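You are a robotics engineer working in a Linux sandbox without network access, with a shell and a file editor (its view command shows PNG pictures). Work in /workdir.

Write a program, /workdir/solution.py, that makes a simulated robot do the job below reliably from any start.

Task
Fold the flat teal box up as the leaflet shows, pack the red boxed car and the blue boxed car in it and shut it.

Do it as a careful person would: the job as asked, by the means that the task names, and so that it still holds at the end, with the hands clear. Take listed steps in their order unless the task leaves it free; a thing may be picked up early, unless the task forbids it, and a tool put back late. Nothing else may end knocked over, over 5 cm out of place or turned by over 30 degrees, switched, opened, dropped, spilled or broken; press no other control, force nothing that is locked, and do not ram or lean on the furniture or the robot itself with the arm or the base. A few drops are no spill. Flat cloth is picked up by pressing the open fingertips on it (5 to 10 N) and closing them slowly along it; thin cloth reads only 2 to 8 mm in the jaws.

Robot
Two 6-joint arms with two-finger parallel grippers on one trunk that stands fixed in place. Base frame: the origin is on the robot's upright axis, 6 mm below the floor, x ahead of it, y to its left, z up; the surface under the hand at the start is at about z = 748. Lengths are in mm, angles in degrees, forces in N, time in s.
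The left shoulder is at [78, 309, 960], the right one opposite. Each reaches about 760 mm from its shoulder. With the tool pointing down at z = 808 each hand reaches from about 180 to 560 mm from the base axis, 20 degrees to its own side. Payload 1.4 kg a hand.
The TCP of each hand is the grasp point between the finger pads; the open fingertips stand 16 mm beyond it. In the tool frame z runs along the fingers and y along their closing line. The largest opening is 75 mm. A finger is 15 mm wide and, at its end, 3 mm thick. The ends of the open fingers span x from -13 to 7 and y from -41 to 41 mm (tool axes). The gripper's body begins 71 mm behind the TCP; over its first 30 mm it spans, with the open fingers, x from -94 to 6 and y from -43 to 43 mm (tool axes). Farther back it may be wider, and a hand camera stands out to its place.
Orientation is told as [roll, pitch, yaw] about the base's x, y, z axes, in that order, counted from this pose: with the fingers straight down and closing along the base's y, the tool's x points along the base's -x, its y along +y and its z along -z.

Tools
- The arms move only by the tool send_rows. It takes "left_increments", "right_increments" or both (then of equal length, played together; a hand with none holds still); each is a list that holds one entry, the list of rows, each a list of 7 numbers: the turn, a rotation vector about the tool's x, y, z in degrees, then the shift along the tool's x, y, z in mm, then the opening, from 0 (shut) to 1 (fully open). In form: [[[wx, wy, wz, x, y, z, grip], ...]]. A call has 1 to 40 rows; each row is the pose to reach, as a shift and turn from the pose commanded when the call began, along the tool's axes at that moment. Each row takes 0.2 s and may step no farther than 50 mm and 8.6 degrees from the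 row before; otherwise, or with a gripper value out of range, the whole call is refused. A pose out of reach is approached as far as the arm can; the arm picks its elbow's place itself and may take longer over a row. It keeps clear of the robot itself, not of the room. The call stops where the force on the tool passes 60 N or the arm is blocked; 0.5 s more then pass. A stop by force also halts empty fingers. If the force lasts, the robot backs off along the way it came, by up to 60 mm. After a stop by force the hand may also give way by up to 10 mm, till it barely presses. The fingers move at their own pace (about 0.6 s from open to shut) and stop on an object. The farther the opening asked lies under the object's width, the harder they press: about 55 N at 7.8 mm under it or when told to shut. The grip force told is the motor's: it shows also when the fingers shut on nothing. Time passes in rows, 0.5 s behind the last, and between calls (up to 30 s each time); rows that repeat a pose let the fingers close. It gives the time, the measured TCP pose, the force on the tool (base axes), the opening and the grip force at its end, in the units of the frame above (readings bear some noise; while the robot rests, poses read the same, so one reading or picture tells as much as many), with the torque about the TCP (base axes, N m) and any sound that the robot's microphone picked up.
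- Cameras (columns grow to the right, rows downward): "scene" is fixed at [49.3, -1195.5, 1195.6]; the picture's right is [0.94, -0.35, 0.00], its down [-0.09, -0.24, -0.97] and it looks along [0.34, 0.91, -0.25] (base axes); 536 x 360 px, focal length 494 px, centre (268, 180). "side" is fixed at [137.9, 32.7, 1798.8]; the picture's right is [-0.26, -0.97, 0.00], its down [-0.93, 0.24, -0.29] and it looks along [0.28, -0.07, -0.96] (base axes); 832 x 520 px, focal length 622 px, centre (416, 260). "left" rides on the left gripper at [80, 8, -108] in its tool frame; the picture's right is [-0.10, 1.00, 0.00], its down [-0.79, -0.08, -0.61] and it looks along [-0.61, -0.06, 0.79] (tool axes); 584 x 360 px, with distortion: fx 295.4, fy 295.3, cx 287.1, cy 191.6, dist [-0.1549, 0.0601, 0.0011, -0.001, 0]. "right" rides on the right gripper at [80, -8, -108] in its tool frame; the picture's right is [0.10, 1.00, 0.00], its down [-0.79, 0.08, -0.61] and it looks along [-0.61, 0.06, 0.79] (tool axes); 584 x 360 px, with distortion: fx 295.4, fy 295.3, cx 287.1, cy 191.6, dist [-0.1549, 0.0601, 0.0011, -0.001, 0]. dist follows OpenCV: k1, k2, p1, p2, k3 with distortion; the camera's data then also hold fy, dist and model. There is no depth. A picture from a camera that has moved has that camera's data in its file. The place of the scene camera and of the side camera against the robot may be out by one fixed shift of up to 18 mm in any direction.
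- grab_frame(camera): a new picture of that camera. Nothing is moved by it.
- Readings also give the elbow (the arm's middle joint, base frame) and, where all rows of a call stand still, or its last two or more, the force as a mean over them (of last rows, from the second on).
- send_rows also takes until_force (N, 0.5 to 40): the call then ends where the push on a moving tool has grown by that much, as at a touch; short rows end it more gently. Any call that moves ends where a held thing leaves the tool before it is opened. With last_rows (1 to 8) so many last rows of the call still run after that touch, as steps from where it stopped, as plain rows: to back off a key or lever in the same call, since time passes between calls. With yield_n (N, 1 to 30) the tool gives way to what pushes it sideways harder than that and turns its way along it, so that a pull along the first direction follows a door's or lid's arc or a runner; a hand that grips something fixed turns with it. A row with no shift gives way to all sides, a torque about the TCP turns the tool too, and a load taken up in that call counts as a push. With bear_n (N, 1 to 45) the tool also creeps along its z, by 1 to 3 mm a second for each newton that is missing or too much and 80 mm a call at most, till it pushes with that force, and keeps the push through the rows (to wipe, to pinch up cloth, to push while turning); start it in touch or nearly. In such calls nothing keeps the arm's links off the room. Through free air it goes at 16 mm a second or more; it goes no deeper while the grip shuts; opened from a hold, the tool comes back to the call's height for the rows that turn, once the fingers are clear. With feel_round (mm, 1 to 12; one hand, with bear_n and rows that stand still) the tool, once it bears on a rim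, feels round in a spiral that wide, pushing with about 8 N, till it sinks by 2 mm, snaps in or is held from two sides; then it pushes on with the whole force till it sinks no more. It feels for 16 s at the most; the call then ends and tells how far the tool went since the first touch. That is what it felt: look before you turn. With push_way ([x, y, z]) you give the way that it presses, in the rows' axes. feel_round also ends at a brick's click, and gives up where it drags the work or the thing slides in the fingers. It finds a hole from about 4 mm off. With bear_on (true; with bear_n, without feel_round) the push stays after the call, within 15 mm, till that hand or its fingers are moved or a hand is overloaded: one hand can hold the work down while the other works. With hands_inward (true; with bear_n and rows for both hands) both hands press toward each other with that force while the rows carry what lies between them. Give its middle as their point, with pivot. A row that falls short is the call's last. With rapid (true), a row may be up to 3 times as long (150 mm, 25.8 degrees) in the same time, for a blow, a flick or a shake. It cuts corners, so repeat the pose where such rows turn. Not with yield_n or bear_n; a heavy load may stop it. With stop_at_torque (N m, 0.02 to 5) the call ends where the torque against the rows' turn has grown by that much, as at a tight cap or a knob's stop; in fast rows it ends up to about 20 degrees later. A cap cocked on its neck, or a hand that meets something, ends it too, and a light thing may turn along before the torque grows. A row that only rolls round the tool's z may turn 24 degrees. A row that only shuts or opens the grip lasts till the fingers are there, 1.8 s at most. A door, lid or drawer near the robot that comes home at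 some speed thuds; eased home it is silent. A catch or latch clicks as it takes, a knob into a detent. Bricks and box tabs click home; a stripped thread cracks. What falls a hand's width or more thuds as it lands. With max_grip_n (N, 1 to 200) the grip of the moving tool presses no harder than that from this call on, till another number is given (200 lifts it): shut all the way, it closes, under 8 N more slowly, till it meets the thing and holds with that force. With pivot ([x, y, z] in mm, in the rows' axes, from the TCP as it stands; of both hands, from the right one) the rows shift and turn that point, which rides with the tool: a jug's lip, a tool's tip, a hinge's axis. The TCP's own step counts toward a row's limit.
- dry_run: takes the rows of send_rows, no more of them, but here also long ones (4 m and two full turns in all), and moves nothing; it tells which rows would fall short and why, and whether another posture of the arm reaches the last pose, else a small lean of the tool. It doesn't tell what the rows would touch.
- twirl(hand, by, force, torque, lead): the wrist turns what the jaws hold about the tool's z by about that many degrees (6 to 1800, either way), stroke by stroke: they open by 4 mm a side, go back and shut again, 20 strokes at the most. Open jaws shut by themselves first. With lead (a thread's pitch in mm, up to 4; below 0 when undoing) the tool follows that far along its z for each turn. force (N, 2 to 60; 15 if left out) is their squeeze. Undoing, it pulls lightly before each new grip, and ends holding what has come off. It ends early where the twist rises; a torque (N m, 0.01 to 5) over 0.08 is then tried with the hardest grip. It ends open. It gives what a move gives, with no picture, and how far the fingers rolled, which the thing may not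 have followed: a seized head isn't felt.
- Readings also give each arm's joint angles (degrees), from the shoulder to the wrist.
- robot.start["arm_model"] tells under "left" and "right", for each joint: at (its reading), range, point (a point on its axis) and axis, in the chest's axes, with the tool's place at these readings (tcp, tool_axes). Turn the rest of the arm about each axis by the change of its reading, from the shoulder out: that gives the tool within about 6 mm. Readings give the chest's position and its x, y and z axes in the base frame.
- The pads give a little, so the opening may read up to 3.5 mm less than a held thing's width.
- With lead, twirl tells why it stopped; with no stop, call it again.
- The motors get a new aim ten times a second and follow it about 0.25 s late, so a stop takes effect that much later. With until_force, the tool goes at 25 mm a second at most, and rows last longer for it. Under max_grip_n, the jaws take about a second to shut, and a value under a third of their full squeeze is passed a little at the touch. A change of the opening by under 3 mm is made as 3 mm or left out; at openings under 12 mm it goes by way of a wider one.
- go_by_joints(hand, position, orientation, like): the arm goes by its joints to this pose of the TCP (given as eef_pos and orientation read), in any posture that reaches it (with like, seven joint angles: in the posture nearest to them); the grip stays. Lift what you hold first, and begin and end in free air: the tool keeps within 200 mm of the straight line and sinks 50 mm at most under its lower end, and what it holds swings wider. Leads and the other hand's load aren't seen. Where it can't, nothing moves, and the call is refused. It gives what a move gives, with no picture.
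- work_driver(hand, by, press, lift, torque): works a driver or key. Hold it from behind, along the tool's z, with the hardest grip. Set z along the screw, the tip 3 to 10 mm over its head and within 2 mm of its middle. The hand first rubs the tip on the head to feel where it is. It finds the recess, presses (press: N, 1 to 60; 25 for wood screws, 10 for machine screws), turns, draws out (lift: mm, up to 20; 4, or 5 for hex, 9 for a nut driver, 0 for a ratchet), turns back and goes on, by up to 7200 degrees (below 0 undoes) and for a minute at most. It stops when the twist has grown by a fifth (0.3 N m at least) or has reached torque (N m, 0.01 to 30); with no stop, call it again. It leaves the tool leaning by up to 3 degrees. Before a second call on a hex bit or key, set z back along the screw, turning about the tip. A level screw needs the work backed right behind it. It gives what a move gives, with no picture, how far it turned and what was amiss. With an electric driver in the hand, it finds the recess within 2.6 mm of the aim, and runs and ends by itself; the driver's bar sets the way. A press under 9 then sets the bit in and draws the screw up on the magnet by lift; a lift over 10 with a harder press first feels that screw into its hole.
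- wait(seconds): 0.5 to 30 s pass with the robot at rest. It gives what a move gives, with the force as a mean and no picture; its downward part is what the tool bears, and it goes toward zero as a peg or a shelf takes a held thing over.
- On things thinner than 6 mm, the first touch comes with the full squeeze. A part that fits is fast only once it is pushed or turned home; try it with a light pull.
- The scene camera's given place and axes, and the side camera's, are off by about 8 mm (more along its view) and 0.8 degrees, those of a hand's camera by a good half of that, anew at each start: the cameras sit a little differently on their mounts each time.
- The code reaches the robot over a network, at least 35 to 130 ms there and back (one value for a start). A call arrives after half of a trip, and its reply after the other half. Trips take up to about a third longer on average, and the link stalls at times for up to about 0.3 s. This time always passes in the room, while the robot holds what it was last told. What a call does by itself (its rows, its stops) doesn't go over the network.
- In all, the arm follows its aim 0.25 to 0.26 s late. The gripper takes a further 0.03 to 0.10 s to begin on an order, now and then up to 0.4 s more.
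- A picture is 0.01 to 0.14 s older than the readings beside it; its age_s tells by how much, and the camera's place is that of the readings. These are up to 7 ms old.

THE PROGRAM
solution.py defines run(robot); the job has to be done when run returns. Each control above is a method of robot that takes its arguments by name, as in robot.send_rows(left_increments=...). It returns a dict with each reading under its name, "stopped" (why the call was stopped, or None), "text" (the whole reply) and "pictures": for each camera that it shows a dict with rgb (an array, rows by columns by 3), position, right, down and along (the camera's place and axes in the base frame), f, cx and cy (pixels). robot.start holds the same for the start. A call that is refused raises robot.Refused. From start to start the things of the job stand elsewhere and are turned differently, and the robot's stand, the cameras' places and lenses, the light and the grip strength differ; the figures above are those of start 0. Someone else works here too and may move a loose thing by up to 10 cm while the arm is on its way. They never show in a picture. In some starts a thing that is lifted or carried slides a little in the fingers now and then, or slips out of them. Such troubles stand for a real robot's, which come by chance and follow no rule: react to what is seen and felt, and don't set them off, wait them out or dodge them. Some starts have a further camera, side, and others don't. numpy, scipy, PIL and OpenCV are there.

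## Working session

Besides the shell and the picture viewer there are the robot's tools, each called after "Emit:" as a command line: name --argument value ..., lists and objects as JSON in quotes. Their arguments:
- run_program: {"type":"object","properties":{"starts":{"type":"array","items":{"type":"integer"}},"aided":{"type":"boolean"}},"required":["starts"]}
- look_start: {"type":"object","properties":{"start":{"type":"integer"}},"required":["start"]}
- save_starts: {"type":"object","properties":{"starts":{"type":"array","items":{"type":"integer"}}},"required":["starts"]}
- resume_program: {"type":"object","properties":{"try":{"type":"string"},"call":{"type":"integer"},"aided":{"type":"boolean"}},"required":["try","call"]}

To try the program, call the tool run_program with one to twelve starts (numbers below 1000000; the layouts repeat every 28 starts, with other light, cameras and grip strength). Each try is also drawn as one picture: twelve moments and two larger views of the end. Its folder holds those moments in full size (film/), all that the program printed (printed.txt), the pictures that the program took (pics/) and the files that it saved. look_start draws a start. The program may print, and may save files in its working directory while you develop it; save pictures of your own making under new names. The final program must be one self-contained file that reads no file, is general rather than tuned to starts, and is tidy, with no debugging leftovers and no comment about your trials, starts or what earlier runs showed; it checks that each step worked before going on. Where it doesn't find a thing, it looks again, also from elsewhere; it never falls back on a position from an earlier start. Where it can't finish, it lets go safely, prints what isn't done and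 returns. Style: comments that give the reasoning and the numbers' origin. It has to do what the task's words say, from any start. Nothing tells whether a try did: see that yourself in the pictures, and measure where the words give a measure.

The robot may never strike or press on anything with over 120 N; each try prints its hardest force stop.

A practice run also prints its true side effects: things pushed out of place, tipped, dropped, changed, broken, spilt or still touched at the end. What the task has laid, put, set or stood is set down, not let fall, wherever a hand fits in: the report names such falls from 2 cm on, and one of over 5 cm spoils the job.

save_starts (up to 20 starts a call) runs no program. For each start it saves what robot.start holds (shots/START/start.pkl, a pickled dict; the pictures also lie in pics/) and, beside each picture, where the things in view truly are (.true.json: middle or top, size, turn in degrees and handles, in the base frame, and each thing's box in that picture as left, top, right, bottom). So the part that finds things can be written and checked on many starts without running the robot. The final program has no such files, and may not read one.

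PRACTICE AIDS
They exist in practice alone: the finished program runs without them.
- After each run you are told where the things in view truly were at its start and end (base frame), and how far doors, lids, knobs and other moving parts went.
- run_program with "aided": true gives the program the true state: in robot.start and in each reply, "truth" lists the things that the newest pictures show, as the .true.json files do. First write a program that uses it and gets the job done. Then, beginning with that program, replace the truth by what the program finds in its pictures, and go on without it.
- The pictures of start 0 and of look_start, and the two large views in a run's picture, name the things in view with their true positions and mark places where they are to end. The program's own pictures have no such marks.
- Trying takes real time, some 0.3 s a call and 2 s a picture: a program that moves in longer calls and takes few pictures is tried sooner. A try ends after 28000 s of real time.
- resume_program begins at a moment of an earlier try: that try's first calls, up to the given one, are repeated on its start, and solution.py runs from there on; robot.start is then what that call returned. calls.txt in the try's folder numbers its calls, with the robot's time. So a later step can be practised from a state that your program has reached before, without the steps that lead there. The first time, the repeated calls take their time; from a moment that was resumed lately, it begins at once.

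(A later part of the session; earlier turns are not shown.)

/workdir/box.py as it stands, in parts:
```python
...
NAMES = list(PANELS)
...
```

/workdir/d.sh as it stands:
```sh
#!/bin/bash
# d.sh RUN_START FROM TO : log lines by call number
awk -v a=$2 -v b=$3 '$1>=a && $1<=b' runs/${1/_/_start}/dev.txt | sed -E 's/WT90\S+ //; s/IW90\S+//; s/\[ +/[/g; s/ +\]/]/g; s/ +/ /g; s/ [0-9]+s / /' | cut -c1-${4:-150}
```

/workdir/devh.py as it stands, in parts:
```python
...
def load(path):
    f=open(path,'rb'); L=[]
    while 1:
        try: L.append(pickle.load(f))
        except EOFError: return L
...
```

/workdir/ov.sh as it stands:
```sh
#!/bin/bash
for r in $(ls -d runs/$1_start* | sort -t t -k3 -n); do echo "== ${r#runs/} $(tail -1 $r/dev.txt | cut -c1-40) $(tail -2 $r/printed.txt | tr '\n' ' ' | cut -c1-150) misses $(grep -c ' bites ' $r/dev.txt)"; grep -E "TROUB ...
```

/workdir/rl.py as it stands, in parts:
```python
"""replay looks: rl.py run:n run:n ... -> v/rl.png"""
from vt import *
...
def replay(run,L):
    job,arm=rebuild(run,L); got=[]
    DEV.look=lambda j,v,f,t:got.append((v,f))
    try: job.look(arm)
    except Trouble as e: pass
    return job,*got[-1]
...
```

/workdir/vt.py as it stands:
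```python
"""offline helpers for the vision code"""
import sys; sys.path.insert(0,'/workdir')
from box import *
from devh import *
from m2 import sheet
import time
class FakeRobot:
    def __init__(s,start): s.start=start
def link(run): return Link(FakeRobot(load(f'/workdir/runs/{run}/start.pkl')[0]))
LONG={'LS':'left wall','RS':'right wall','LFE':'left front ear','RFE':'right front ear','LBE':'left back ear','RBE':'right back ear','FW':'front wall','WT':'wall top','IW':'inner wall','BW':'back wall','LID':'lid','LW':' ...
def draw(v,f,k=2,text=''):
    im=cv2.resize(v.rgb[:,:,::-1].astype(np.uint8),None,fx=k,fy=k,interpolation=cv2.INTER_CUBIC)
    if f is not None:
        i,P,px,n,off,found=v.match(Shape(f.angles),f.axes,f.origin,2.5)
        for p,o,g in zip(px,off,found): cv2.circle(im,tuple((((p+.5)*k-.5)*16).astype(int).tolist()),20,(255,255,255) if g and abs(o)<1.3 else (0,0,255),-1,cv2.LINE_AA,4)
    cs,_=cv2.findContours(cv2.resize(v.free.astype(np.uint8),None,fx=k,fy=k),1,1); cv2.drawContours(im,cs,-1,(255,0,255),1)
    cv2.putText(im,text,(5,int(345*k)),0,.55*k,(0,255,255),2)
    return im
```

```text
truly, parts that move: flat teal box left front ear turns from 90 (shut) to 0 (open) degrees: -0 at the start, -45 to 151.3 on the way, 89.5 at the end; flat teal box left side turns from 90 (shut) to 0 (open) degrees: 0 at the start, 0 to 151.5 on the way, 89 at the end; flat teal box right front ear turns from 90 (shut) to 0 (open) degrees: -0 at the start, -1.7 to 150.7 on the way, 89.5 at the end; flat teal box left back ear turns from 90 (shut) to 0 (open) degrees: 0 at the start, -44.9 to 172 on the way, 89.3 at the end; flat teal box front wall turns from 90 (shut) to 0 (open) degrees: -0 at the start, -0 to 90.7 on the way, 89.4 at the end; flat teal box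 wall top turns from 90 (shut) to 0 (open) degrees: -0 at the start, -0 to 84.8 on the way, 81.3 at the end; flat teal box inner wall turns from 90 (shut) to 0 (open) degrees: 0 at the start, 0 to 122.8 on the way, 97.6 at the end; flat teal box back wall turns from 90 (shut) to 0 (open) degrees: -0 at the start, -1.1 to 90.6 on the way, 87 at the end

start 12: the program ran to its end; ended at 780 s after 392 calls; force stops 0; side effects: none; picture: runs/081_start12/film.png
truly, at the start (base frame, mm): flat teal box middle [339.0, -14.0, 735.0], turned -123.0 degrees; boxed car middle [435.0, 141.0, 747.0], turned 158.0 degrees; flat teal box inside top [340.0, -15.0, 737.0], turned -123.0 degrees; boxed car middle [397.0, -258.0, 747.0], turned -84.0 degrees; flat teal box left front ear middle [314.0, 118.0, 735.0], turned to -0.0 degrees (shut 90.0, open 0.0); flat teal box left side middle [392.0, 68.0, 735.0], turned to 0.0 degrees (shut 90.0, open 0.0); flat teal box front wall middle [263.0, 35.0, 735.0], turned to -0.0 degrees (shut 90.0, open 0.0); flat teal box wall top middle [242.0, 48.0, 735.0], turned to -0.0 degrees (shut 90.0, open 0.0); flat teal box inner wall middle [221.0, 62.0, 735.0], turned to 0.0 degrees (shut 90.0, open 0.0); flat teal box left back ear middle [468.0, 20.0, 735.0], turned to 0.0 degrees (shut 90.0, open 0.0); flat teal box right side middle [286.0, -97.0, 735.0], turned to 0.0 degrees (shut 90.0, open 0.0); flat teal box right back ear middle [362.0, -145.0, 735.0], turned to 0.0 degrees (shut 90.0, open 0.0); flat teal box right front ear middle [208.0, -47.0, 735.0], turned to -0.0 degrees (shut 90.0, open 0.0); flat teal box back wall middle [415.0, -63.0, 735.0], turned to -0.0 degrees (shut 90.0, open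 0.0); flat teal box right lid wing middle [442.0, -185.0, 735.0], turned to 0.0 degrees (shut 90.0, open 0.0); square mast middle [398.0, 371.0, 815.0], turned -92.0 degrees
truly, at the end (base frame, mm): flat teal box middle [332.0, 39.0, 735.0], turned -156.0 degrees; boxed car middle [362.0, 49.0, 750.0], turned 114.0 degrees; flat teal box inside top [333.0, 37.0, 737.0], turned -156.0 degrees; boxed car middle [306.0, 23.0, 750.0], turned -66.0 degrees; square mast middle [398.0, 371.0, 815.0], turned -92.0 degrees; battery cover middle [256.0, 337.0, 746.0], turned -92.0 degrees; flat teal box wall top middle [305.0, 99.0, 779.0], turned to 81.4 degrees (shut 90.0, open 0.0); flat teal box left front ear middle [351.0, 119.0, 757.0], turned to 89.5 degrees (shut 90.0, open 0.0); flat teal box front wall middle [304.0, 102.0, 757.0], turned to 89.4 degrees (shut 90.0, open 0.0); block battery middle [260.0, 417.0, 744.0], turned -92.0 degrees; flat teal box inner wall middle [307.0, 96.0, 758.0], turned to 97.5 degrees (shut 90.0, open 0.0); flat teal box lid flap middle [309.0, 91.0, 756.0], turned to 84.6 degrees (shut 90.0, open 0.0); crank pulley middle [275.0, -425.0, 742.0], turned -92.0 degrees; intake manifold middle [385.0, -429.0, 746.0], turned -92.0 degrees; flat teal box right front ear middle [260.0, 79.0, 757.0], turned to 89.5 degrees (shut 90.0, open 0.0); flat teal box left side middle [402.0, 70.0, 757.0], turned to 89.6 degrees (shut 90.0, open 0.0)
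truly, parts that move: flat teal box left front ear turns from 90 (shut) to 0 (open) degrees: -0 at the start, -73.2 to 141.3 on the way, 89.5 at the end; flat teal box left side turns from 90 (shut) to 0 (open) degrees: 0 at the start, 0 to 159.3 on the way, 89.6 at the end; flat teal box front wall turns from 90 (shut) to 0 (open) degrees: -0 at the start, -0 to 90.7 on the way, 89.4 at the end; flat teal box wall top turns from 90 (shut) to 0 (open) degrees: -0 at the start, -0 to 85.1 on the way, 81.4 at the end; flat teal box inner wall turns from 90 (shut) to 0 (open) degrees: 0 at the start, 0 to 117.8 on the way, 97.5 at the end; flat teal box left back ear turns from 90 (shut) to 0 (open) degrees: 0 at the start, -73.2 to 172 on the way, 89.5 at the end; flat teal box right side turns from 90 (shut) to 0 (open) degrees: 0 at the start, 0 to 134.6 on the way, 89.6 at the end; flat teal box right back ear turns from 90 (shut) to 0 (open) degrees: 0 at the start, -1.2 to 172 on the way, 89.6 at the end

start 13: the program ran to its end; ended at 841 s after 430 calls; force stops 0; side effects: none; picture: runs/081_start13/film.png
truly, at the start (base frame, mm): flat teal box middle [307.0, -11.0, 739.0], turned -65.0 degrees; boxed car middle [397.0, 241.0, 752.0], turned 119.0 degrees; flat teal box inside top [308.0, -10.0, 740.0], turned -65.0 degrees; boxed car middle [343.0, -238.0, 752.0], turned 57.0 degrees; flat teal box right side middle [349.0, -100.0, 739.0], turned to 0.0 degrees (shut 90.0, open 0.0); flat teal box right front ear middle [265.0, -139.0, 739.0], turned to -0.0 degrees (shut 90.0, open 0.0); flat teal box left side middle [265.0, 78.0, 739.0], turned to 0.0 degrees (shut 90.0, open 0.0); flat teal box right back ear middle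 [430.0, -61.0, 739.0], turned to 0.0 degrees (shut 90.0, open 0.0); flat teal box left back ear middle [346.0, 116.0, 739.0], turned to 0.0 degrees (shut 90.0, open 0.0); flat teal box left front ear middle [181.0, 37.0, 739.0], turned to -0.0 degrees (shut 90.0, open 0.0); flat teal box front wall middle [225.0, -50.0, 739.0], turned to -0.0 degrees (shut 90.0, open 0.0); flat teal box back wall middle [389.0, 28.0, 739.0], turned to -0.0 degrees (shut 90.0, open 0.0); flat teal box wall top middle [202.0, -61.0, 739.0], turned to -0.0 degrees (shut 90.0, open 0.0); intake manifold middle [387.0, -393.0, 749.0], turned -92.0 degrees; flat teal box inner wall middle [180.0, -71.0, 739.0], turned to 0.0 degrees (shut 90.0, open 0.0); crank pulley middle [277.0, -388.0, 745.0], turned -92.0 degrees
truly, at the end (base frame, mm): flat teal box middle [342.0, 38.0, 739.0], turned -155.0 degrees; flat teal box inside top [343.0, 37.0, 740.0], turned -155.0 degrees; square mast middle [399.0, 408.0, 817.0], turned -92.0 degrees; battery cover middle [258.0, 373.0, 750.0], turned -92.0 degrees; flat teal box wall top middle [315.0, 98.0, 782.0], turned to 82.2 degrees (shut 90.0, open 0.0); flat teal box left front ear middle [360.0, 119.0, 761.0], turned to 89.5 degrees (shut 90.0, open 0.0); crank pulley middle [277.0, -388.0, 745.0], turned -92.0 degrees; intake manifold middle [387.0, -393.0, 749.0], turned -92.0 degrees; flat teal box front wall middle [313.0, 101.0, 761.0], turned to 89.4 degrees (shut 90.0, open 0.0); flat teal box inner wall middle [316.0, 95.0, 762.0], turned to 96.7 degrees (shut 90.0, open 0.0); flat teal box lid flap middle [318.0, 91.0, 765.0], turned to 86.6 degrees (shut 90.0, open 0.0); flat teal box right front ear middle [270.0, 77.0, 761.0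], turned to 89.5 degrees (shut 90.0, open 0.0); block battery middle [261.0, 453.0, 748.0], turned -92.0 degrees; flat teal box left lid wing middle [410.0, 65.0, 766.0], turned to 89.7 degrees (shut 90.0, open 0.0); flat teal box left side middle [412.0, 71.0, 761.0], turned to 89.1 degrees (shut 90.0, open 0.0); flat teal box right back ear middle [322.0, -43.0, 761.0], turned to 89.4 degrees (shut 90.0, open 0.0)
truly, parts that move: flat teal box right side turns from 90 (shut) to 0 (open) degrees: 0 at the start, 0 to 131 on the way, 89.1 at the end; flat teal box right front ear turns from 90 (shut) to 0 (open) degrees: -0 at the start, -0.1 to 146.5 on the way, 89.5 at the end; flat teal box left side turns from 90 (shut) to 0 (open) degrees: 0 at the start, 0 to 157.6 on the way, 89.1 at the end; flat teal box right back ear turns from 90 (shut) to 0 (open) degrees: 0 at the start, -0.5 to 172 on the way, 89.4 at the end; flat teal box left back ear turns from 90 (shut) to 0 (open) degrees: 0 at the start, -65.3 to 172 on the way, 89.5 at the end; flat teal box left front ear turns from 90 (shut) to 0 (open) degrees: -0 at the start, -65.4 to 145.6 on the way, 89.5 at the end; flat teal box front wall turns from 90 (shut) to 0 (open) degrees: -0 at the start, -0 to 90.7 on the way, 89.4 at the end; flat teal box back wall turns from 90 (shut) to 0 (open) degrees: -0 at the start, -0.8 to 90.6 on the way, 87.1 at the end

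start 16: the program ran to its end; ended at 782 s after 396 calls; force stops 0; side effects: boxed car broken; boxed car broken; picture: runs/081_start16/film.png
truly, at the start (base frame, mm): flat teal box middle [316.0, -48.0, 736.0], turned -104.0 degrees; boxed car middle [474.0, 129.0, 747.0], turned -169.0 degrees; flat teal box inside top [318.0, -48.0, 737.0], turned -104.0 degrees; boxed car middle [332.0, -304.0, 747.0], turned 126.0 degrees; flat teal box right back ear middle [380.0, -164.0, 736.0], turned to 0.0 degrees (shut 90.0, open 0.0); flat teal box right side middle [293.0, -143.0, 736.0], turned to 0.0 degrees (shut 90.0, open 0.0); square mast middle [415.0, 353.0, 821.0], turned -94.0 degrees; flat teal box right lid wing middle [469.0, -176.0, 736.0], turned to 0.0 degrees (shut 90.0, open 0.0); flat teal box back wall middle [404.0, -69.0, 736.0], turned to -0.0 degrees (shut 90.0, open 0.0); block battery middle [278.0, 402.0, 745.0], turned -94.0 degrees; flat teal box right front ear middle [203.0, -121.0, 736.0], turned to -0.0 degrees (shut 90.0, open 0.0); knurled top nut middle [273.0, 477.0, 746.0], turned 176.0 degrees; flat teal box lid middle [487.0, -90.0, 736.0], turned to -0.0 degrees (shut 90.0, open 0.0); battery cover middle [273.0, 322.0, 747.0], turned -94.0 degrees; flat teal box front wall middle [228.0, -27.0, 736.0], turned to -0.0 degrees (shut 90.0, open 0.0); white lamp pod middle [275.0, 568.0, 746.0], turned -94.0 degrees
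truly, at the end (base frame, mm): flat teal box middle [329.0, 35.0, 736.0], turned -158.0 degrees; boxed car middle [359.0, 43.0, 750.0], turned 112.0 degrees; flat teal box inside top [330.0, 33.0, 737.0], turned -158.0 degrees; boxed car middle [300.0, 20.0, 750.0], turned -69.0 degrees; square mast middle [415.0, 353.0, 821.0], turned -94.0 degrees; battery cover middle [273.0, 322.0, 747.0], turned -94.0 degrees; flat teal box wall top middle [305.0, 96.0, 780.0], turned to 79.5 degrees (shut 90.0, open 0.0); flat teal box left front ear middle [351.0, 114.0, 758.0], turned to 89.5 degrees (shut 90.0, open 0.0); flat teal box front wall middle [304.0, 99.0, 758.0], turned to 89.4 degrees (shut 90.0, open 0.0); block battery middle [278.0, 402.0, 745.0], turned -94.0 degrees; flat teal box lid flap middle [308.0, 88.0, 765.0], turned to 87.5 degrees (shut 90.0, open 0.0); flat teal box inner wall middle [306.0, 92.0, 759.0], turned to 99.4 degrees (shut 90.0, open 0.0); flat teal box right front ear middle [259.0, 78.0, 758.0], turned to 89.5 degrees (shut 90.0, open 0.0); intake manifold middle [383.0, -447.0, 746.0], turned -94.0 degrees; flat teal box left lid wing middle [397.0, 57.0, 764.0], turned to 91.4 degrees (shut 90.0, open 0.0); flat teal box left side middle [401.0, 63.0, 758.0], turned to 88.9 degrees (shut 90.0, open 0.0)
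truly, parts that move: flat teal box right back ear turns from 90 (shut) to 0 (open) degrees: 0 at the start, -1.8 to 172 on the way, 89.4 at the end; flat teal box right side turns from 90 (shut) to 0 (open) degrees: 0 at the start, 0 to 134.7 on the way, 88.9 at the end; flat teal box right lid wing turns from 90 (shut) to 0 (open) degrees: 0 at the start, 0 to 172 on the way, 92.1 at the end; flat teal box back wall turns from 90 (shut) to 0 (open) degrees: -0 at the start, -1.6 to 90.6 on the way, 87 at the end; flat teal box right front ear turns from 90 (shut) to 0 (open) degrees: -0 at the start, -1.1 to 149.8 on the way, 89.5 at the end; flat teal box lid turns from 90 (shut) to 0 (open) degrees: -0 at the start, -0.1 to 91.7 on the way, 91.7 at the end; flat teal box front wall turns from 90 (shut) to 0 (open) degrees: -0 at the start, -0 to 90.7 on the way, 89.4 at the end; flat teal box left front ear turns from 90 (shut) to 0 (open) degrees: -0 at the start, -39.5 to 154 on the way, 89.5 at the end

start 17: the program ran to its end; ended at 962 s after 501 calls; force stops 0; side effects: none; picture: runs/081_start17/film.png
truly, at the start (base frame, mm): flat teal box middle [339.0, -50.0, 749.0], turned -84.0 degrees; boxed car middle [398.0, 164.0, 761.0], turned 133.0 degrees; flat teal box inside top [341.0, -50.0, 750.0], turned -84.0 degrees; boxed car middle [265.0, -247.0, 761.0], turned 58.0 degrees; square mast middle [323.0, 385.0, 830.0], turned -85.0 degrees; flat teal box right side middle [349.0, -148.0, 749.0], turned to 0.0 degrees (shut 90.0, open 0.0); flat teal box right back ear middle [438.0, -138.0, 749.0], turned to 0.0 degrees (shut 90.0, open 0.0); intake manifold middle [406.0, -411.0, 759.0], turned -85.0 degrees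; block battery middle [180.0, 414.0, 758.0], turned -85.0 degrees; flat teal box right front ear middle [256.0, -157.0, 749.0], turned to -0.0 degrees (shut 90.0, open 0.0); start tree base middle [304.0, 554.0, 767.0], turned -85.0 degrees; crank pulley middle [296.0, -420.0, 755.0], turned -85.0 degrees; battery cover middle [186.0, 334.0, 760.0], turned -85.0 degrees; flat teal box right lid wing middle [526.0, -120.0, 749.0], turned to 0.0 degrees (shut 90.0, open 0.0); start tree leaflet middle [502.0, 570.0, 880.0], turned -85.0 degrees; flat teal box back wall middle [429.0, -41.0, 749.0], turned to -0.0 degrees (shut 90.0, open 0.0)
truly, at the end (base frame, mm): flat teal box middle [316.0, 52.0, 749.0], turned -153.0 degrees; boxed car middle [345.0, 61.0, 764.0], turned 120.0 degrees; flat teal box inside top [317.0, 51.0, 750.0], turned -153.0 degrees; boxed car middle [293.0, 36.0, 764.0], turned 116.0 degrees; square mast middle [323.0, 385.0, 830.0], turned -85.0 degrees; flat teal box wall top middle [285.0, 111.0, 792.0], turned to 82.2 degrees (shut 90.0, open 0.0); flat teal box left front ear middle [329.0, 134.0, 770.0], turned to 89.5 degrees (shut 90.0, open 0.0); battery cover middle [186.0, 334.0, 760.0], turned -85.0 degrees; flat teal box front wall middle [284.0, 114.0, 770.0], turned to 89.4 degrees (shut 90.0, open 0.0); flat teal box inner wall middle [287.0, 108.0, 772.0], turned to 96.8 degrees (shut 90.0, open 0.0); flat teal box lid flap middle [289.0, 103.0, 768.0], turned to 83.9 degrees (shut 90.0, open 0.0); crank pulley middle [296.0, -420.0, 755.0], turned -85.0 degrees; intake manifold middle [406.0, -411.0, 759.0], turned -85.0 degrees; flat teal box right front ear middle [241.0, 88.0, 770.0], turned to 89.5 degrees (shut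 90.0, open 0.0); flat teal box left side middle [384.0, 88.0, 770.0], turned to 89.7 degrees (shut 90.0, open 0.0); flat teal box left lid wing middle [383.0, 81.0, 772.0], turned to 87.5 degrees (shut 90.0, open 0.0)
truly, parts that move: flat teal box right side turns from 90 (shut) to 0 (open) degrees: 0 at the start, 0 to 138.4 on the way, 89.7 at the end; flat teal box right back ear turns from 90 (shut) to 0 (open) degrees: 0 at the start, -8.2 to 172 on the way, 89.4 at the end; flat teal box right front ear turns from 90 (shut) to 0 (open) degrees: -0 at the start, -8.2 to 147 on the way, 89.5 at the end; flat teal box right lid wing turns from 90 (shut) to 0 (open) degrees: 0 at the start, 0 to 172 on the way, 87.5 at the end; flat teal box back wall turns from 90 (shut) to 0 (open) degrees: -0 at the start, -1.9 to 90.6 on the way, 87.2 at the end; flat teal box left side turns from 90 (shut) to 0 (open) degrees: 0 at the start, 0 to 158.7 on the way, 89.7 at the end; flat teal box front wall turns from 90 (shut) to 0 (open) degrees: -0 at the start, -0 to 90.7 on the way, 89.4 at the end; flat teal box wall top turns from 90 (shut) to 0 (open) degrees: -0 at the start, -0 to 84.7 on the way, 82.2 at the end

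start 18: the program ran to its end; ended at 820 s after 413 calls; force stops 0; side effects: none; picture: runs/081_start18/film.png
truly, at the start (base frame, mm): flat teal box middle [418.0, 56.0, 733.0], turned -90.0 degrees; boxed car middle [300.0, 221.0, 746.0], turned 164.0 degrees; flat teal box inside top [420.0, 56.0, 735.0], turned -90.0 degrees; boxed car middle [359.0, -219.0, 747.0], turned 114.0 degrees; flat teal box right front ear middle [325.0, -41.0, 733.0], turned to -0.0 degrees (shut 90.0, open 0.0); flat teal box right side middle [418.0, -42.0, 733.0], turned to 0.0 degrees (shut 90.0, open 0.0); flat teal box left front ear middle [326.0, 155.0, 733.0], turned to -0.0 degrees (shut 90.0, open 0.0); flat teal box front wall middle [327.0, 57.0, 733.0], turned to -0.0 degrees (shut 90.0, open 0.0); flat teal box wall top middle [302.0, 57.0, 733.0], turned to -0.0 degrees (shut 90.0, open 0.0); flat teal box inner wall middle [278.0, 57.0, 733.0], turned to 0.0 degrees (shut 90.0, open 0.0); flat teal box left side middle [419.0, 154.0, 733.0], turned to 0.0 degrees (shut 90.0, open 0.0); crank pulley middle [302.0, -292.0, 740.0], turned -97.0 degrees; flat teal box right back ear middle [508.0, -42.0, 733.0], turned to 0.0 degrees (shut 90.0, open 0.0); intake manifold middle [411.0, -305.0, 745.0], turned -97.0 degrees; flat teal box left back ear middle [509.0, 154.0, 733.0], turned to 0.0 degrees (shut 90.0, open 0.0); flat teal box back wall middle [509.0, 56.0, 733.0], turned to -0.0 degrees (shut 90.0, open 0.0)
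truly, at the end (base frame, mm): flat teal box middle [315.0, 59.0, 733.0], turned -156.0 degrees; boxed car middle [346.0, 68.0, 749.0], turned 113.0 degrees; flat teal box inside top [316.0, 58.0, 735.0], turned -156.0 degrees; boxed car middle [291.0, 42.0, 749.0], turned -65.0 degrees; crank pulley middle [302.0, -292.0, 740.0], turned -97.0 degrees; flat teal box wall top middle [288.0, 120.0, 777.0], turned to 83.2 degrees (shut 90.0, open 0.0); carburetor middle [288.0, -371.0, 745.0], turned -97.0 degrees; flat teal box left front ear middle [334.0, 140.0, 755.0], turned to 89.5 degrees (shut 90.0, open 0.0); intake manifold middle [411.0, -305.0, 745.0], turned -97.0 degrees; flat teal box front wall middle [287.0, 123.0, 755.0], turned to 89.3 degrees (shut 90.0, open 0.0); flat teal box inner wall middle [290.0, 116.0, 756.0], turned to 95.7 degrees (shut 90.0, open 0.0); flat teal box lid flap middle [292.0, 112.0, 757.0], turned to 85.5 degrees (shut 90.0, open 0.0); finned valve cover middle [397.0, -384.0, 741.0], turned -97.0 degrees; flat teal box right front ear middle [243.0, 100.0, 755.0], turned to 89.5 degrees (shut 90.0, open 0.0); flat teal box left side middle [385.0, 90.0, 755.0], turned to 89.3 degrees (shut 90.0, open 0.0); flat teal box left lid wing middle [382.0, 84.0, 759.0], turned to 93.7 degrees (shut 90.0, open 0.0)
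truly, parts that move: flat teal box right front ear turns from 90 (shut) to 0 (open) degrees: -0 at the start, -0.7 to 147.3 on the way, 89.5 at the end; flat teal box right side turns from 90 (shut) to 0 (open) degrees: 0 at the start, 0 to 134.5 on the way, 89.3 at the end; flat teal box left front ear turns from 90 (shut) to 0 (open) degrees: -0 at the start, -46 to 151.3 on the way, 89.5 at the end; flat teal box front wall turns from 90 (shut) to 0 (open) degrees: -0 at the start, -0 to 90.7 on the way, 89.3 at the end; flat teal box wall top turns from 90 (shut) to 0 (open) degrees: -0 at the start, -0 to 85.4 on the way, 83.2 at the end; flat teal box inner wall turns from 90 (shut) to 0 (open) degrees: 0 at the start, 0 to 119.4 on the way, 95.7 at the end; flat teal box left side turns from 90 (shut) to 0 (open) degrees: 0 at the start, 0 to 151.7 on the way, 89.3 at the end; flat teal box right back ear turns from 90 (shut) to 0 (open) degrees: 0 at the start, -1.2 to 172 on the way, 89.5 at the end

start 19: the program ran to its end; ended at 169 s after 118 calls; force stops 0; side effects: none; picture: runs/081_start19/film.png
truly, at the start (base frame, mm): flat teal box middle [308.0, 77.0, 742.0], turned -86.0 degrees; boxed car middle [415.0, 380.0, 756.0], turned 46.0 degrees; flat teal box inside top [310.0, 77.0, 744.0], turned -86.0 degrees; boxed car middle [313.0, -111.0, 756.0], turned 173.0 degrees; flat teal box left back ear middle [392.0, 181.0, 742.0], turned to 0.0 degrees (shut 90.0, open 0.0); flat teal box right side middle [315.0, -21.0, 742.0], turned to 0.0 degrees (shut 90.0, open 0.0); flat teal box right front ear middle [223.0, -27.0, 742.0], turned to -0.0 degrees (shut 90.0, open 0.0); flat teal box left side middle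 [302.0, 175.0, 742.0], turned to 0.0 degrees (shut 90.0, open 0.0); flat teal box front wall middle [218.0, 71.0, 742.0], turned to -0.0 degrees (shut 90.0, open 0.0); flat teal box left lid wing middle [481.0, 177.0, 742.0], turned to 0.0 degrees (shut 90.0, open 0.0); flat teal box wall top middle [193.0, 69.0, 742.0], turned to -0.0 degrees (shut 90.0, open 0.0); flat teal box right back ear middle [405.0, -14.0, 742.0], turned to 0.0 degrees (shut 90.0, open 0.0); flat teal box inner wall middle [169.0, 68.0, 742.0], turned to -0.0 degrees (shut 90.0, open 0.0); flat teal box back wall middle [399.0, 84.0, 742.0], turned to -0.0 degrees (shut 90.0, open 0.0); flat teal box left front ear middle [209.0, 169.0, 742.0], turned to -0.0 degrees (shut 90.0, open 0.0); square mast middle [347.0, 528.0, 823.0], turned -85.0 degrees
truly, at the end (base frame, mm): flat teal box middle [308.0, 77.0, 742.0], turned -86.0 degrees; boxed car middle [415.0, 380.0, 756.0], turned 46.0 degrees; flat teal box inside top [310.0, 77.0, 744.0], turned -86.0 degrees; boxed car middle [368.0, -189.0, 756.0], turned -175.0 degrees; crank pulley middle [333.0, -277.0, 749.0], turned -85.0 degrees; carburetor middle [335.0, -357.0, 753.0], turned -85.0 degrees; flat teal box left side middle [302.0, 175.0, 742.0], turned to 0.0 degrees (shut 90.0, open 0.0); intake manifold middle [442.0, -267.0, 753.0], turned -85.0 degrees; flat teal box left back ear middle [392.0, 181.0, 742.0], turned to 0.0 degrees (shut 90.0, open 0.0); finned valve cover middle [445.0, -347.0, 750.0], turned -85.0 degrees; flat teal box left front ear middle [209.0, 169.0, 742.0], turned to -0.0 degrees (shut 90.0, open 0.0); flat teal box left lid wing middle [481.0, 177.0, 742.0], turned to 0.0 degrees (shut 90.0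, open 0.0); flat teal box back wall middle [399.0, 84.0, 742.0], turned to -0.0 degrees (shut 90.0, open 0.0); square mast middle [347.0, 528.0, 823.0], turned -85.0 degrees; flat teal box front wall middle [218.0, 71.0, 742.0], turned to -0.0 degrees (shut 90.0, open 0.0); battery cover middle [212.0, 475.0, 753.0], turned -85.0 degrees
truly, parts that move: flat teal box left back ear turns from 90 (shut) to 0 (open) degrees: 0 at the start, 0 to 0 on the way, 0 at the end; flat teal box right side turns from 90 (shut) to 0 (open) degrees: 0 at the start, 0 to 0 on the way, 0 at the end; flat teal box right front ear turns from 90 (shut) to 0 (open) degrees: -0 at the start, -0 to -0 on the way, -0 at the end; flat teal box left side turns from 90 (shut) to 0 (open) degrees: 0 at the start, 0 to 0 on the way, 0 at the end; flat teal box front wall turns from 90 (shut) to 0 (open) degrees: -0 at the start, -0 to -0 on the way, -0 at the end; flat teal box left lid wing turns from 90 (shut) to 0 (open) degrees: 0 at the start, 0 to 0 on the way, 0 at the end; flat teal box wall top turns from 90 (shut) to 0 (open) degrees: -0 at the start, -0 to -0 on the way, -0 at the end; flat teal box right back ear turns from 90 (shut) to 0 (open) degrees: 0 at the start, 0 to 0 on the way, 0 at the end
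FAILED 1
```

```bash
cd /workdir; ./ov.sh 081
```

```text
== 081_start2 712 1625s DONE  misses 16
190 the right wall does not stay up lay_out:1735 raise_side_wall:1365  
364 the left wall does not stay up lay_out:1735 raise_side_wall:1365  
685 1569s NOTE ['the right forearm leant on something, up to 13 N']
== 081_start4 422 827s let go  LID43 FAILED 10  misses 0
352 the lid has sprung open shut:1706 check_shut:1715 <334 61 736 -67 0> FL70 LID45
370 the fingers did not get down over the wall bring:1152 pinch:1077 <306 48 736 -84 0> BW11 FL102 LID41
397 the lid does not come down as it should shut:1696 lower_lid:1663  
412 the box does not look as it should shut:1699 hover:982 look:944 <293 132 736 -87 0> BW25
== 081_start7 268 535s let go   FAILED 4  misses 2
192 the inner wall does not lie against the front wall fold_front:1762 roll_inner_wall:1556  
207 438s NOTE ['left hand out of reach, approached as far as the arm can: row 14 (row 14: the arm would meet the other arm; short by 24.0 mm and 3.0 d
207 left hand out of reach, approached as far as the arm can: row 14 (row 14: the arm would meet the other arm; short by 24.0 mm and 3.0 degrees) brin
243 the inner wall does not lie against the front wall fold_front:1762 roll_inner_wall:1556  
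258 524s NOTE ['left hand out of reach, approached as far as the arm can: row 14 (row 14: the arm would meet the other arm; short by 25.0 mm and 3.0 d
258 left hand out of reach, approached as far as the arm can: row 14 (row 14: the arm would meet the other arm; short by 25.0 mm and 3.0 degrees) brin
== 081_start8 327 582s let go <404 23 739 -53 0> FW51  FAILED 4  misses 0
91 183s NOTE ['stopped in row 3 (right hand): the force on the tool passed its limit at 60 N (the readings are from after the stop) one']
91 stopped in row 3 (right hand): the force on the tool passed its limit at 60 N (the readings are from after the stop) fold_sides:1746 raise_side_wal
200 stopped in row 3 (left hand): the held thing left the tool fold_front:1762 roll_inner_wall:1542 <401 15 740 -53 0> FW87 IW59 LFE89 LS88 WT80
243 the inner wall does not lie against the front wall fold_front:1762 roll_inner_wall:1556  
274 stopped in row 7 (left hand): the held thing left the tool fold_front:1762 roll_inner_wall:1535 shove:273 <407 18 739 -54 0> FW68 IW91 LFE86 LS83 
317 the inner wall does not lie against the front wall fold_front:1762 roll_inner_wall:1556  
== 081_start10 484 927s let go  BW55 LBE91 LID46 LW86 R FAILED 10  misses 0
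272 stopped in row 9 (right hand): the held thing left the tool fold_wings:1777 <genexpr>:1777 crease:1345 straddle:1403 <337 61 734 -64 0> FL34
319 the back wall does not stay up fold_back_wall:1787  WT80
393 the lid has sprung open shut:1706 check_shut:1715  BW52 FL54 LID46
420 the lid does not come down as it should shut:1696 lower_lid:1663  
447 the lid does not come down as it should shut:1696 lower_lid:1663  
474 the lid does not come down as it should shut:1696 lower_lid:1663  
== 081_start11 388 779s DONE  misses 0
24 the right hand cannot reach [ 546. -206.  779.] lay_out:1728 put_aside:1243 carry_car:1210 joints_for:213  
== 081_start12 392 780s DONE  misses 0
48 the right wall is out of reach lay_out:1735 raise_side_wall:1358  
245 stopped in row 8 (right hand): the held thing left the tool fold_wings:1777 <genexpr>:1777 crease:1345 straddle:1410 <378 55 736 -77 0> LID2 RW136
== 081_start13 430 841s DONE  misses 0
103 stopped in row 7 (left hand): the held thing left the tool fold_sides:1746 raise_side_wall:1363 crease:1345 straddle:1403 <337 9 739 2 0> LS43
337 the red car is not between the fingers pack_red:1790 pack:1257 pick_car:1202  
352 the red car is not where it was pack_red:1790 pack:1257 pick_car:1192  
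== 081_start16 396 782s DONE  misses 1
23 45s NOTE ['heard: crack']
38 71s NOTE ['heard: crack']
234 458s NOTE ['stopped in row 13 (right hand): the arm was blocked one']
234 stopped in row 13 (right hand): the arm was blocked fold_wings:1777 <genexpr>:1777 crease:1345 straddle:1401 <375 50 737 -78 0> RW17
== 081_start17 501 962s DONE  misses 0
376 the lid has sprung open shut:1706 check_shut:1715 <309 75 749 -64 0> FL69 LID44
407 the box does not look as it should shut:1696 lower_lid:1644 hover:982 look:944 <336 21 749 -66 0> LID43
453 the lid has sprung open shut:1706 check_shut:1715 <317 53 749 -64 0> FL52 LID49
== 081_start18 413 820s DONE  misses 0
365 the lid has sprung open shut:1706 check_shut:1715 <317 56 733 -66 0> FL68 LID43
== 081_start19 118 169s let go   FAILED 1  misses 0
23 the blue car is not between the fingers lay_out:1728 put_aside:1239 pick_car:1202  
38 the blue car is not where it was lay_out:1728 put_aside:1239 pick_car:1192  
73 the blue car is not in sight lay_out:1728 put_aside:1235 seek_car:1005  
108 the blue car is not in sight lay_out:1728 put_aside:1235 seek_car:1005  
```

```bash
cd /workdir && for s in 2 4 7 8 10 11 12 13 16 17 18 19; do echo -n "$s: "; grep -h "gripped" runs/081_start$s/dev.txt | sed -E 's/.*\] ([0-9.]+ g[0-9]+).*/\1/' | tr '\n' ','; grep -h -m1 " pinched" runs/081_start$s/dev.txt | sed -E 's/.*\] ([0-9.]+ g[0-9]+).*/ pinch \1/'; done; echo; for a in "4 326 352" "10 366 420" "17 350 376" "18 340 365"; do set -- $a; echo == $1; ./d.sh 081_$1 $2 $3 120 | grep -v "look\|cars\|SAVED\|let go" | sed 's/shut:.*:[0-9]*//'; done
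```

```text
2: 37.5 g11,35.1 g12,35.1 g12,35.1 g13, pinch 2.0 g56
4: 37.6 g12,37.6 g8,37.6 g11,37.6 g11, pinch 2.3 g52
7: 37.5 g11,37.3 g12, pinch 2.2 g55
8: 32.0 g10,31.7 g7, pinch 2.2 g57
10: 36.5 g8,36.5 g8,36.7 g7,36.5 g8, pinch 2.1 g55
11: 37.2 g11,37.5 g8,37.2 g12,37.4 g10,37.4 g11, pinch 2.1 g54
12: 33.8 g9,33.8 g9,33.8 g10,34.1 g7, pinch 2.2 g51
13: 33.8 g6,33.1 g12,0.0 g0,33.5 g8,32.4 g11, pinch 2.2 g52
16: 33.5 g6,33.5 g7,33.2 g6,30.7 g6, pinch 1.9 g58
17: 32.8 g9,32.8 g10,32.2 g9,32.5 g9, pinch 2.0 g50
18: 35.2 g12,35.2 g12,35.2 g12,36.0 g6, pinch 2.0 g58
19: 0.0 g7,
== 4
330 up [55.3 -1.4 147.3] 72.2 g0 <347 35 737 -66 0> BW91 LID7
331 slid 50 [60.4 -3.4 92.8] 72.2 g0 <347 35 736 -66 0> LID10
333 shove 2.2 lag 1.2 [24.3 0. 66.7] [30.6 -1.2 65.4] 72.2 g0 <346 36 736 -66 0> LID57
334 backed [-0.1 0. -0.2] [32.2 -1.6 62.3] 55.1 g0 LID60
337 68 68 4.0 rear [77.9 -2.8 32.2] [-70. -1.7 82.8] 0.0 g39 <345 37 736 -66 0> FL82
338 68 83 4.0 rear [73.9 -2.2 33.7] [-58.6 0.2 77.4] 0.0 g38 <345 39 736 -67 0> FL106
339 68 108 4.0 rear [72. -1.9 33.9] [-50.1 1.5 74.3] 0.0 g39 <345 38 736 -67 0> FL119
340 68 108 3.1 rear [72.2 -2. 33.9] [-50.2 1.5 74.2] 0.0 g38 LID61
341 73 106 2.3 rear [71.2 -2.3 32.] [-53.4 1.5 64.2] 0.0 g38 <346 37 736 -67 0> FL114 LID65
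342 79 103 2.0 rear [69.8 -2.1 28.2] [-58.4 1.3 49.5] 0.0 g39 <347 35 736 -67 0> FL105 LID71
343 eased <346 36 736 -67 0> BW87 FL96 LID77
345 pressed [18.7 -3.2 53.4] 70.7 g1 <343 42 736 -67 0> BW85 FL88 LBE89 LID79
352 TROUBLE the lid has sprung open  <334 61 736 -67 0> FL70 LID45
== 10
371 up [54.4 -1.5 145.2] 71.8 g0 <340 36 734 -65 0> BW91 LID7
372 slid 49 [60. -3.4 91.9] 71.8 g0 <340 36 733 -65 0> LID10
374 shove 2.2 lag 0.2 [25. 0. 66.4] [29.9 -1.3 64.6] 71.8 g0 <339 37 733 -65 0> LID58
375 backed [-0. 0. -0.] [31.7 -1.4 61.6] 54.7 g0 LID60
378 68 67 4.0 rear [78.6 -2. 31.8] [-68. -0.3 84.2] 0.0 g42 FL75
379 68 82 4.0 rear [73.5 -2.6 33.1] [-57.2 1. 79.1] 0.0 g43 FL97 LID62
380 68 108 4.0 rear [70.3 -1.9 34.5] [-48.7 1.6 76.3] 0.0 g43 FL115
381 68 108 2.5 rear [70.5 -2.2 35.] [-50.2 1.7 75.] 0.0 g42 FL113
382 73 106 2.0 rear [70.3 -2.2 32.5] [-52.7 1.5 65.2] 0.0 g43 FL111 LID65
383 79 103 2.0 rear [68.4 -1.2 29.3] [-55.8 1.6 51.] 0.0 g42 BW88 FL106 LID71
384 eased FL87 LID74
386 pressed [18.2 -3.3 46.7] 69.9 g1 BW90 FL48 LID84
393 TROUBLE the lid has sprung open  BW52 FL54 LID46
415 up [52.3 -3.9 146.3] 71.6 g0 BW60 LID49
416 slid 49 [58.2 -3.9 91.7] 71.6 g0 BW62 LID58
418 shove 2.2 lag 19.4 [24.7 0. 66.5] [37.2 -3.8 82.4] 71.4 g0 BW73 LBE109 LID60 LW88 RBE106 RW88
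419 shove 4.2 lag 18.2 [24.7 0. 66.5] [35.6 -4. 81.7] 71.6 g0 
420 shove 6.0 lag 15.8 [24.7 0. 66.5] [33.3 -4. 80.1] 71.6 g0 BW76
420 TROUBLE the lid does not come down as it should  
== 17
354 up [53.4 -1.6 146.1] 72.5 g0 <330 41 749 -65 0> BW91 LID7
355 slid 50 [60.8 -0.9 93.2] 72.5 g0 <330 41 749 -64 0> LID9
357 shove 2.2 lag 0.2 [24. 0. 66.8] [26.4 -0.8 66.1] 72.5 g0 LID61
358 backed [-0. 0. -0.] [25.1 -2.2 64.] 55.4 g0 <328 41 749 -64 0> LID64
361 68 66 4.0 rear [73.3 -2. 32.8] [-68.5 -0.1 84.1] 0.0 g38 
362 68 81 4.0 rear [72. -1.8 33.2] [-59.2 1.3 79.3] 0.0 g38 <329 41 749 -64 0> FL96
363 68 108 4.0 rear [71.5 -1.3 32.8] [-50.9 1.6 75.] 0.0 g38 <330 41 749 -65 0> FL117
364 68 108 3.2 rear [71.6 -1.3 33.2] [-51.4 1.6 74.8] 0.0 g38 <330 40 749 -65 0> FL114
365 73 106 2.4 rear [70.8 -0.8 31.5] [-53.1 1.5 64.] 0.0 g38 <331 37 749 -64 0> FL107 LID69
366 79 103 2.0 rear [70.6 -0.4 29.] [-55.7 1.6 50.7] 0.0 g39 FL105 LID72
367 eased FL96 LID75
369 pressed [17.8 -0.6 55.9] 69.9 g2 <328 44 749 -64 0> BW87 FL90 LID78
376 TROUBLE the lid has sprung open  <309 75 749 -64 0> FL69 LID44
== 18
343 up [54.2 -2.3 144.4] 71.6 g0 <329 33 734 -67 0> BW91 LID9
344 slid 49 [60.5 -0.3 92.4] 71.6 g0 <330 33 733 -66 0> LID10
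346 shove 2.2 lag -0.8 [24.6 0. 66.5] [27.8 0.2 64.4] 71.6 g0 LID62
347 backed [0.1 -0. 0.1] [28.1 -0.3 61.7] 54.4 g0 <329 33 733 -66 0> LID66
350 68 65 4.0 rear [75.5 -0.2 31.4] [-67.6 -0.2 83.] 0.0 g45 
351 68 80 4.0 rear [72. -1. 32.7] [-59.8 1. 79.1] 0.0 g45 FL91
352 68 108 4.0 rear [70.7 -1.2 33.2] [-52. 1.2 74.3] 0.0 g44 <330 32 733 -66 0> FL110 LID67
353 68 108 3.2 rear [70.9 -1.2 33.1] [-52.2 1.4 74.] 0.0 g45 
354 73 106 2.5 rear [70.6 -0.8 32.3] [-53.7 1.5 65.2] 0.0 g45 BW88 FL107 LID71
355 79 103 2.0 rear [70.8 -1. 29.5] [-56.8 0.9 49.8] 0.0 g44 <330 31 733 -66 0> FL104 LID73
356 eased <330 32 733 -66 0> FL92 LID76
358 pressed [18.4 -1. 55.9] 69.6 g2 <328 36 733 -66 0> 
365 TROUBLE the lid has sprung open  <317 56 733 -66 0> FL68 LID43
```

```bash
cd /workdir && cat > t26.py <<'E'
from rl import *
import glob,os
ims=[]
for f in sorted(glob.glob('runs/06[7-9]*/looks.pkl')+glob.glob('runs/07[0-2]*/looks.pkl')):
    run=f.split('/')[1]
    for L in load(f):
        if L['tag']!='peek' or not 50<L['ang'].get('LID',0)<75: continue
        L['unsure']={'lid':(45,80)}; L['angles'].update({'back wall':90,'lid':63})
        try: job,v,f=replay(run,L)
        except FileNotFoundError: continue
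        d=dict(zip(NAMES,np.sqrt(np.diag(f.covariance))[6:]))
        print(run,L['n'],round(f.share,2),f.found,[(round(f.angles[n]),round(L['ang'][s]),round(d[n],1)) for n,s in(('back wall','BW'),('lid','LID'),('flap','FL'))],DEV.rel(f.frame)); ims.append(draw(v,f,1.2,run))
cv2.imwrite('v/rl.png',ims[-1])
E
python t26.py
```

```text
072_start102 343 0.98 120 [(91, 91, np.float64(1.4)), (63, 62, np.float64(1.6)), (66, 68, np.float64(3.0))] [-0.3 -1.1 -0.6  0. ]
```

View /workdir/v/rl.png

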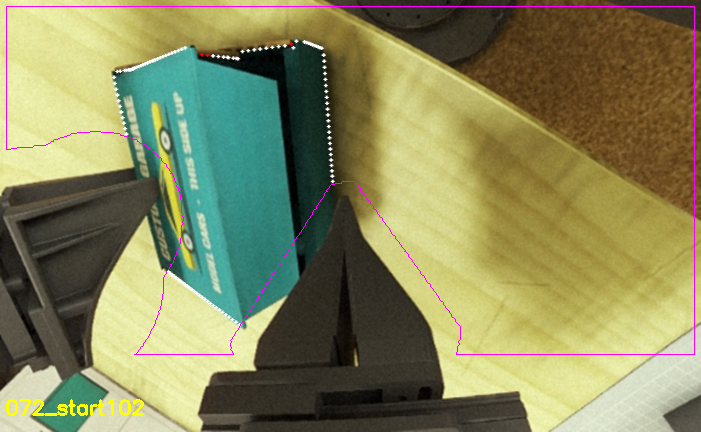

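```bash
cd /workdir && ./d.sh 081_16 19 40 120 | grep -v anchor; sed -n 23,25p runs/081_start16/calls.txt | cut -c1-200; ./d.sh 081_16 232 235 120; echo; ./d.sh 081_7 168 192 130; echo;  ./d.sh 081_8 89 91 100; ./d.sh 081_8 222 243 130 | grep -v look
```

```text
19 misfits [1. 1.2 0.7 1.1 1.1 0.9 0.6 0.1 0.1 0.6 0.6 3.4]
19 car red [472. 135. 736.3] 12 score 0.70 err [0.7 -1.5 -0.2]
19 car blue [341. -301. 736.3] 128 score 0.41 err [-0.9 -0.6 -0.2]
19 SAVED 1
21 car red [472. 133.5 736.3] 12 score 0.95 err [0.7 -3. -0.2]
23 NOTE ['heard: crack']
23 gripped red [192. 0. -0.] [464.4 132.1 746.2] 33.5 g6 <316 -48 736 -14 0> 
26 set red [0. -0.4 5.2] [486.1 214.7 745.5] 33.5 g7 
31 car blue [415. -414.5 736.3] 112 score 0.31 err [73.1 -114.1 -15.2]
33 car blue [340. -298. 736.3] 125 score 0.53 err [-1.9 2.4 -2.7]
36 car blue [338.5 -298.5 736.3] 132 score 0.72 err [-3.4 1.9 4.8]
38 NOTE ['heard: crack']
38 gripped blue [132. 0. 0.] [333.9 -292.6 746.] 33.5 g7 
23 44.7 s send_rows
24 45.7 s send_rows
25 47.9 s send_rows
233 shut [187.8 -49. -6.3] 67.3 g22 <375 50 736 -79 0> 
234 NOTE ['stopped in row 13 (right hand): the arm was blocked; the commanded pose is now the measured one']
234 TROUBLE stopped in row 13 (right hand): the arm was blocked; the commanded pose is now the measured fold_wings:1777 

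168 ear [-44. 34.1 27.] [-37.5 41.7 30.] 0.0 g42 <397 23 733 -48 0> LFE148 LS93 RS81
169 free <397 23 733 -49 0> LFE77 LS86
171 look l 0.96/203 [-0.8 -1.1 -0.5 0.2] LFE?77/77~0.7
174 look l 0.93/226 [-1.2 0.2 -0.9 0.6]
176 tipped [41.9 -72.9 32.3] 2.2 g55 <401 25 758 -48 15> BW4 LID11 RS78
177 under [-138.7 24.6 17.8] 0.0 g42 
178 down [38.4 -73.1 16.8] 2.2 g54 <403 22 746 -50 9> FW12 IW6 LID2 RS88 RW2 WT7
180 upright [-93.8 23.8 73.6] 0.0 g43 <404 21 733 -50 0> BW0 FW62 LFE83 LID0 LS81 RFE89 RS92
181 look l 0.74/122 [-5.4 -1.8 0.2 -0.6] FW?65/62~1.7
182 shove 2.5 lag -2.4 [-64.1 25. 83.1] [-61.3 25.2 85.] 45.6 g0 FW88 LFE89
183 shove 2.0 lag 2.7 [-47.9 25. 77.2] [-54. 23.4 74.1] 45.6 g0 FW91 IW9 LFE91 WT11
184 shove 2.6 lag 1.9 [-47.9 25. 77.2] [-53.4 24.1 73.5] 45.6 g0 
185 shove 3.0 lag -0.8 [-37.8 25. 67.6] [-54.8 20.4 56.8] 45.6 g0 <408 19 733 -51 0> 
186 shove 2.8 lag -3.6 [-32.6 25. 58.2] [-54.2 20.3 49.1] 45.6 g0 <411 16 733 -52 0> IW2 WT5
187 shove 2.1 lag 0.7 [-30.3 25. 48.4] [-53.9 20.1 49.6] 45.4 g0 <412 15 733 -52 0> 
188 82 25 [-30.8 25. 38.6] [-91.8 20.3 40.9] [-51.3 20.6 49.4] 39.4 g0 <413 13 733 -52 0> WT8
189 82 42 [-34.1 25. 29.7] [-89.9 23. 26.8] [-53.2 23.1 29.5] 34.8 g0 <414 13 733 -53 0> IW6 WT11
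190 82 61 [-40.8 25. 21.4] [-86.7 24.4 33.2] [-57.1 24.5 29.5] 27.8 g0 <415 13 733 -53 0> IW10 WT16
191 forward [-59.5 24.8 29.8] 27.8 g0 WT22
192 pinched [-58.9 29.5 15.6] 0.0 g39 <414 14 733 -53 0> IW4 WT12
192 TROUBLE the inner wall does not lie against the front wall fold_front:1762 roll_inner_wall:1556 

89 broken [38.5 40.8 -7.2] 63.0 g16 LS36
90 top 61 61 [39.1 42. -8.4] 55.1 g11 LS64
91 NOTE ['stopped in row 3 (right hand): the force on the tool passed its limit at 60 N (the reading
91 TROUBLE stopped in row 3 (right hand): the force on the tool passed its limit at 60 N (the readin
222 carried [35.3 -78.9 14.4] 2.2 g57 <393 17 739 -52 0> 
231 gathered [-65.5 30.6 27.7] 74.9 g2 <394 17 739 -52 0> FW90 LFE93 LS83 RFE90 RS92
232 shove 2.5 lag -6.6 [-30.3 25. 48.4] [-31.7 30.5 41.9] 47.2 g12 <396 15 739 -52 0> FW64 IW70 LFE86 LS85 WT45
233 82 25 [-30.8 25. 38.6] [-74.8 29.9 24.9] [-32.4 30.3 36.2] 41.8 g16 FW70 IW112 LFE88 LS88 WT6
234 82 42 [-34.1 25. 29.7] [-74.4 29.8 25.3] [-32.1 30.1 31.3] 40.7 g54 FW74 IW120 LS90 WT2
235 82 61 [-40.8 25. 21.4] [-73.5 29.5 25.9] [-30.9 29.7 23.8] 40.7 g54 FW80 WT6
236 forward [-32.6 29.4 20.1] 40.7 g54 FW82 LFE89 WT9
237 pinched [-31.3 30.1 27.4] 40.7 g53 FW77 WT3
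238 forward [-31. 27.6 14.4] 45.7 g0 IW71 WT18
239 pinched [-45.5 28.5 16.9] 40.3 g57 FW57 IW77 LFE84 LS85 WT25
240 forward [-35.9 27.3 11.7] 45.4 g0 FW72 IW71 LFE86 LS82
241 pinched [-44.1 27.6 16.8] 40.0 g57 FW60 IW76 LFE83 WT23
242 forward [-35.7 26.7 10.9] 45.0 g1 FW74 IW71 LFE86 LS80
243 pinched [-44.7 27. 15.8] 39.6 g57 <396 16 739 -52 0> FW60 IW78 LFE82 WT21
243 TROUBLE the inner wall does not lie against the front wall fold_front:1762 roll_inner_wall:1556 
```

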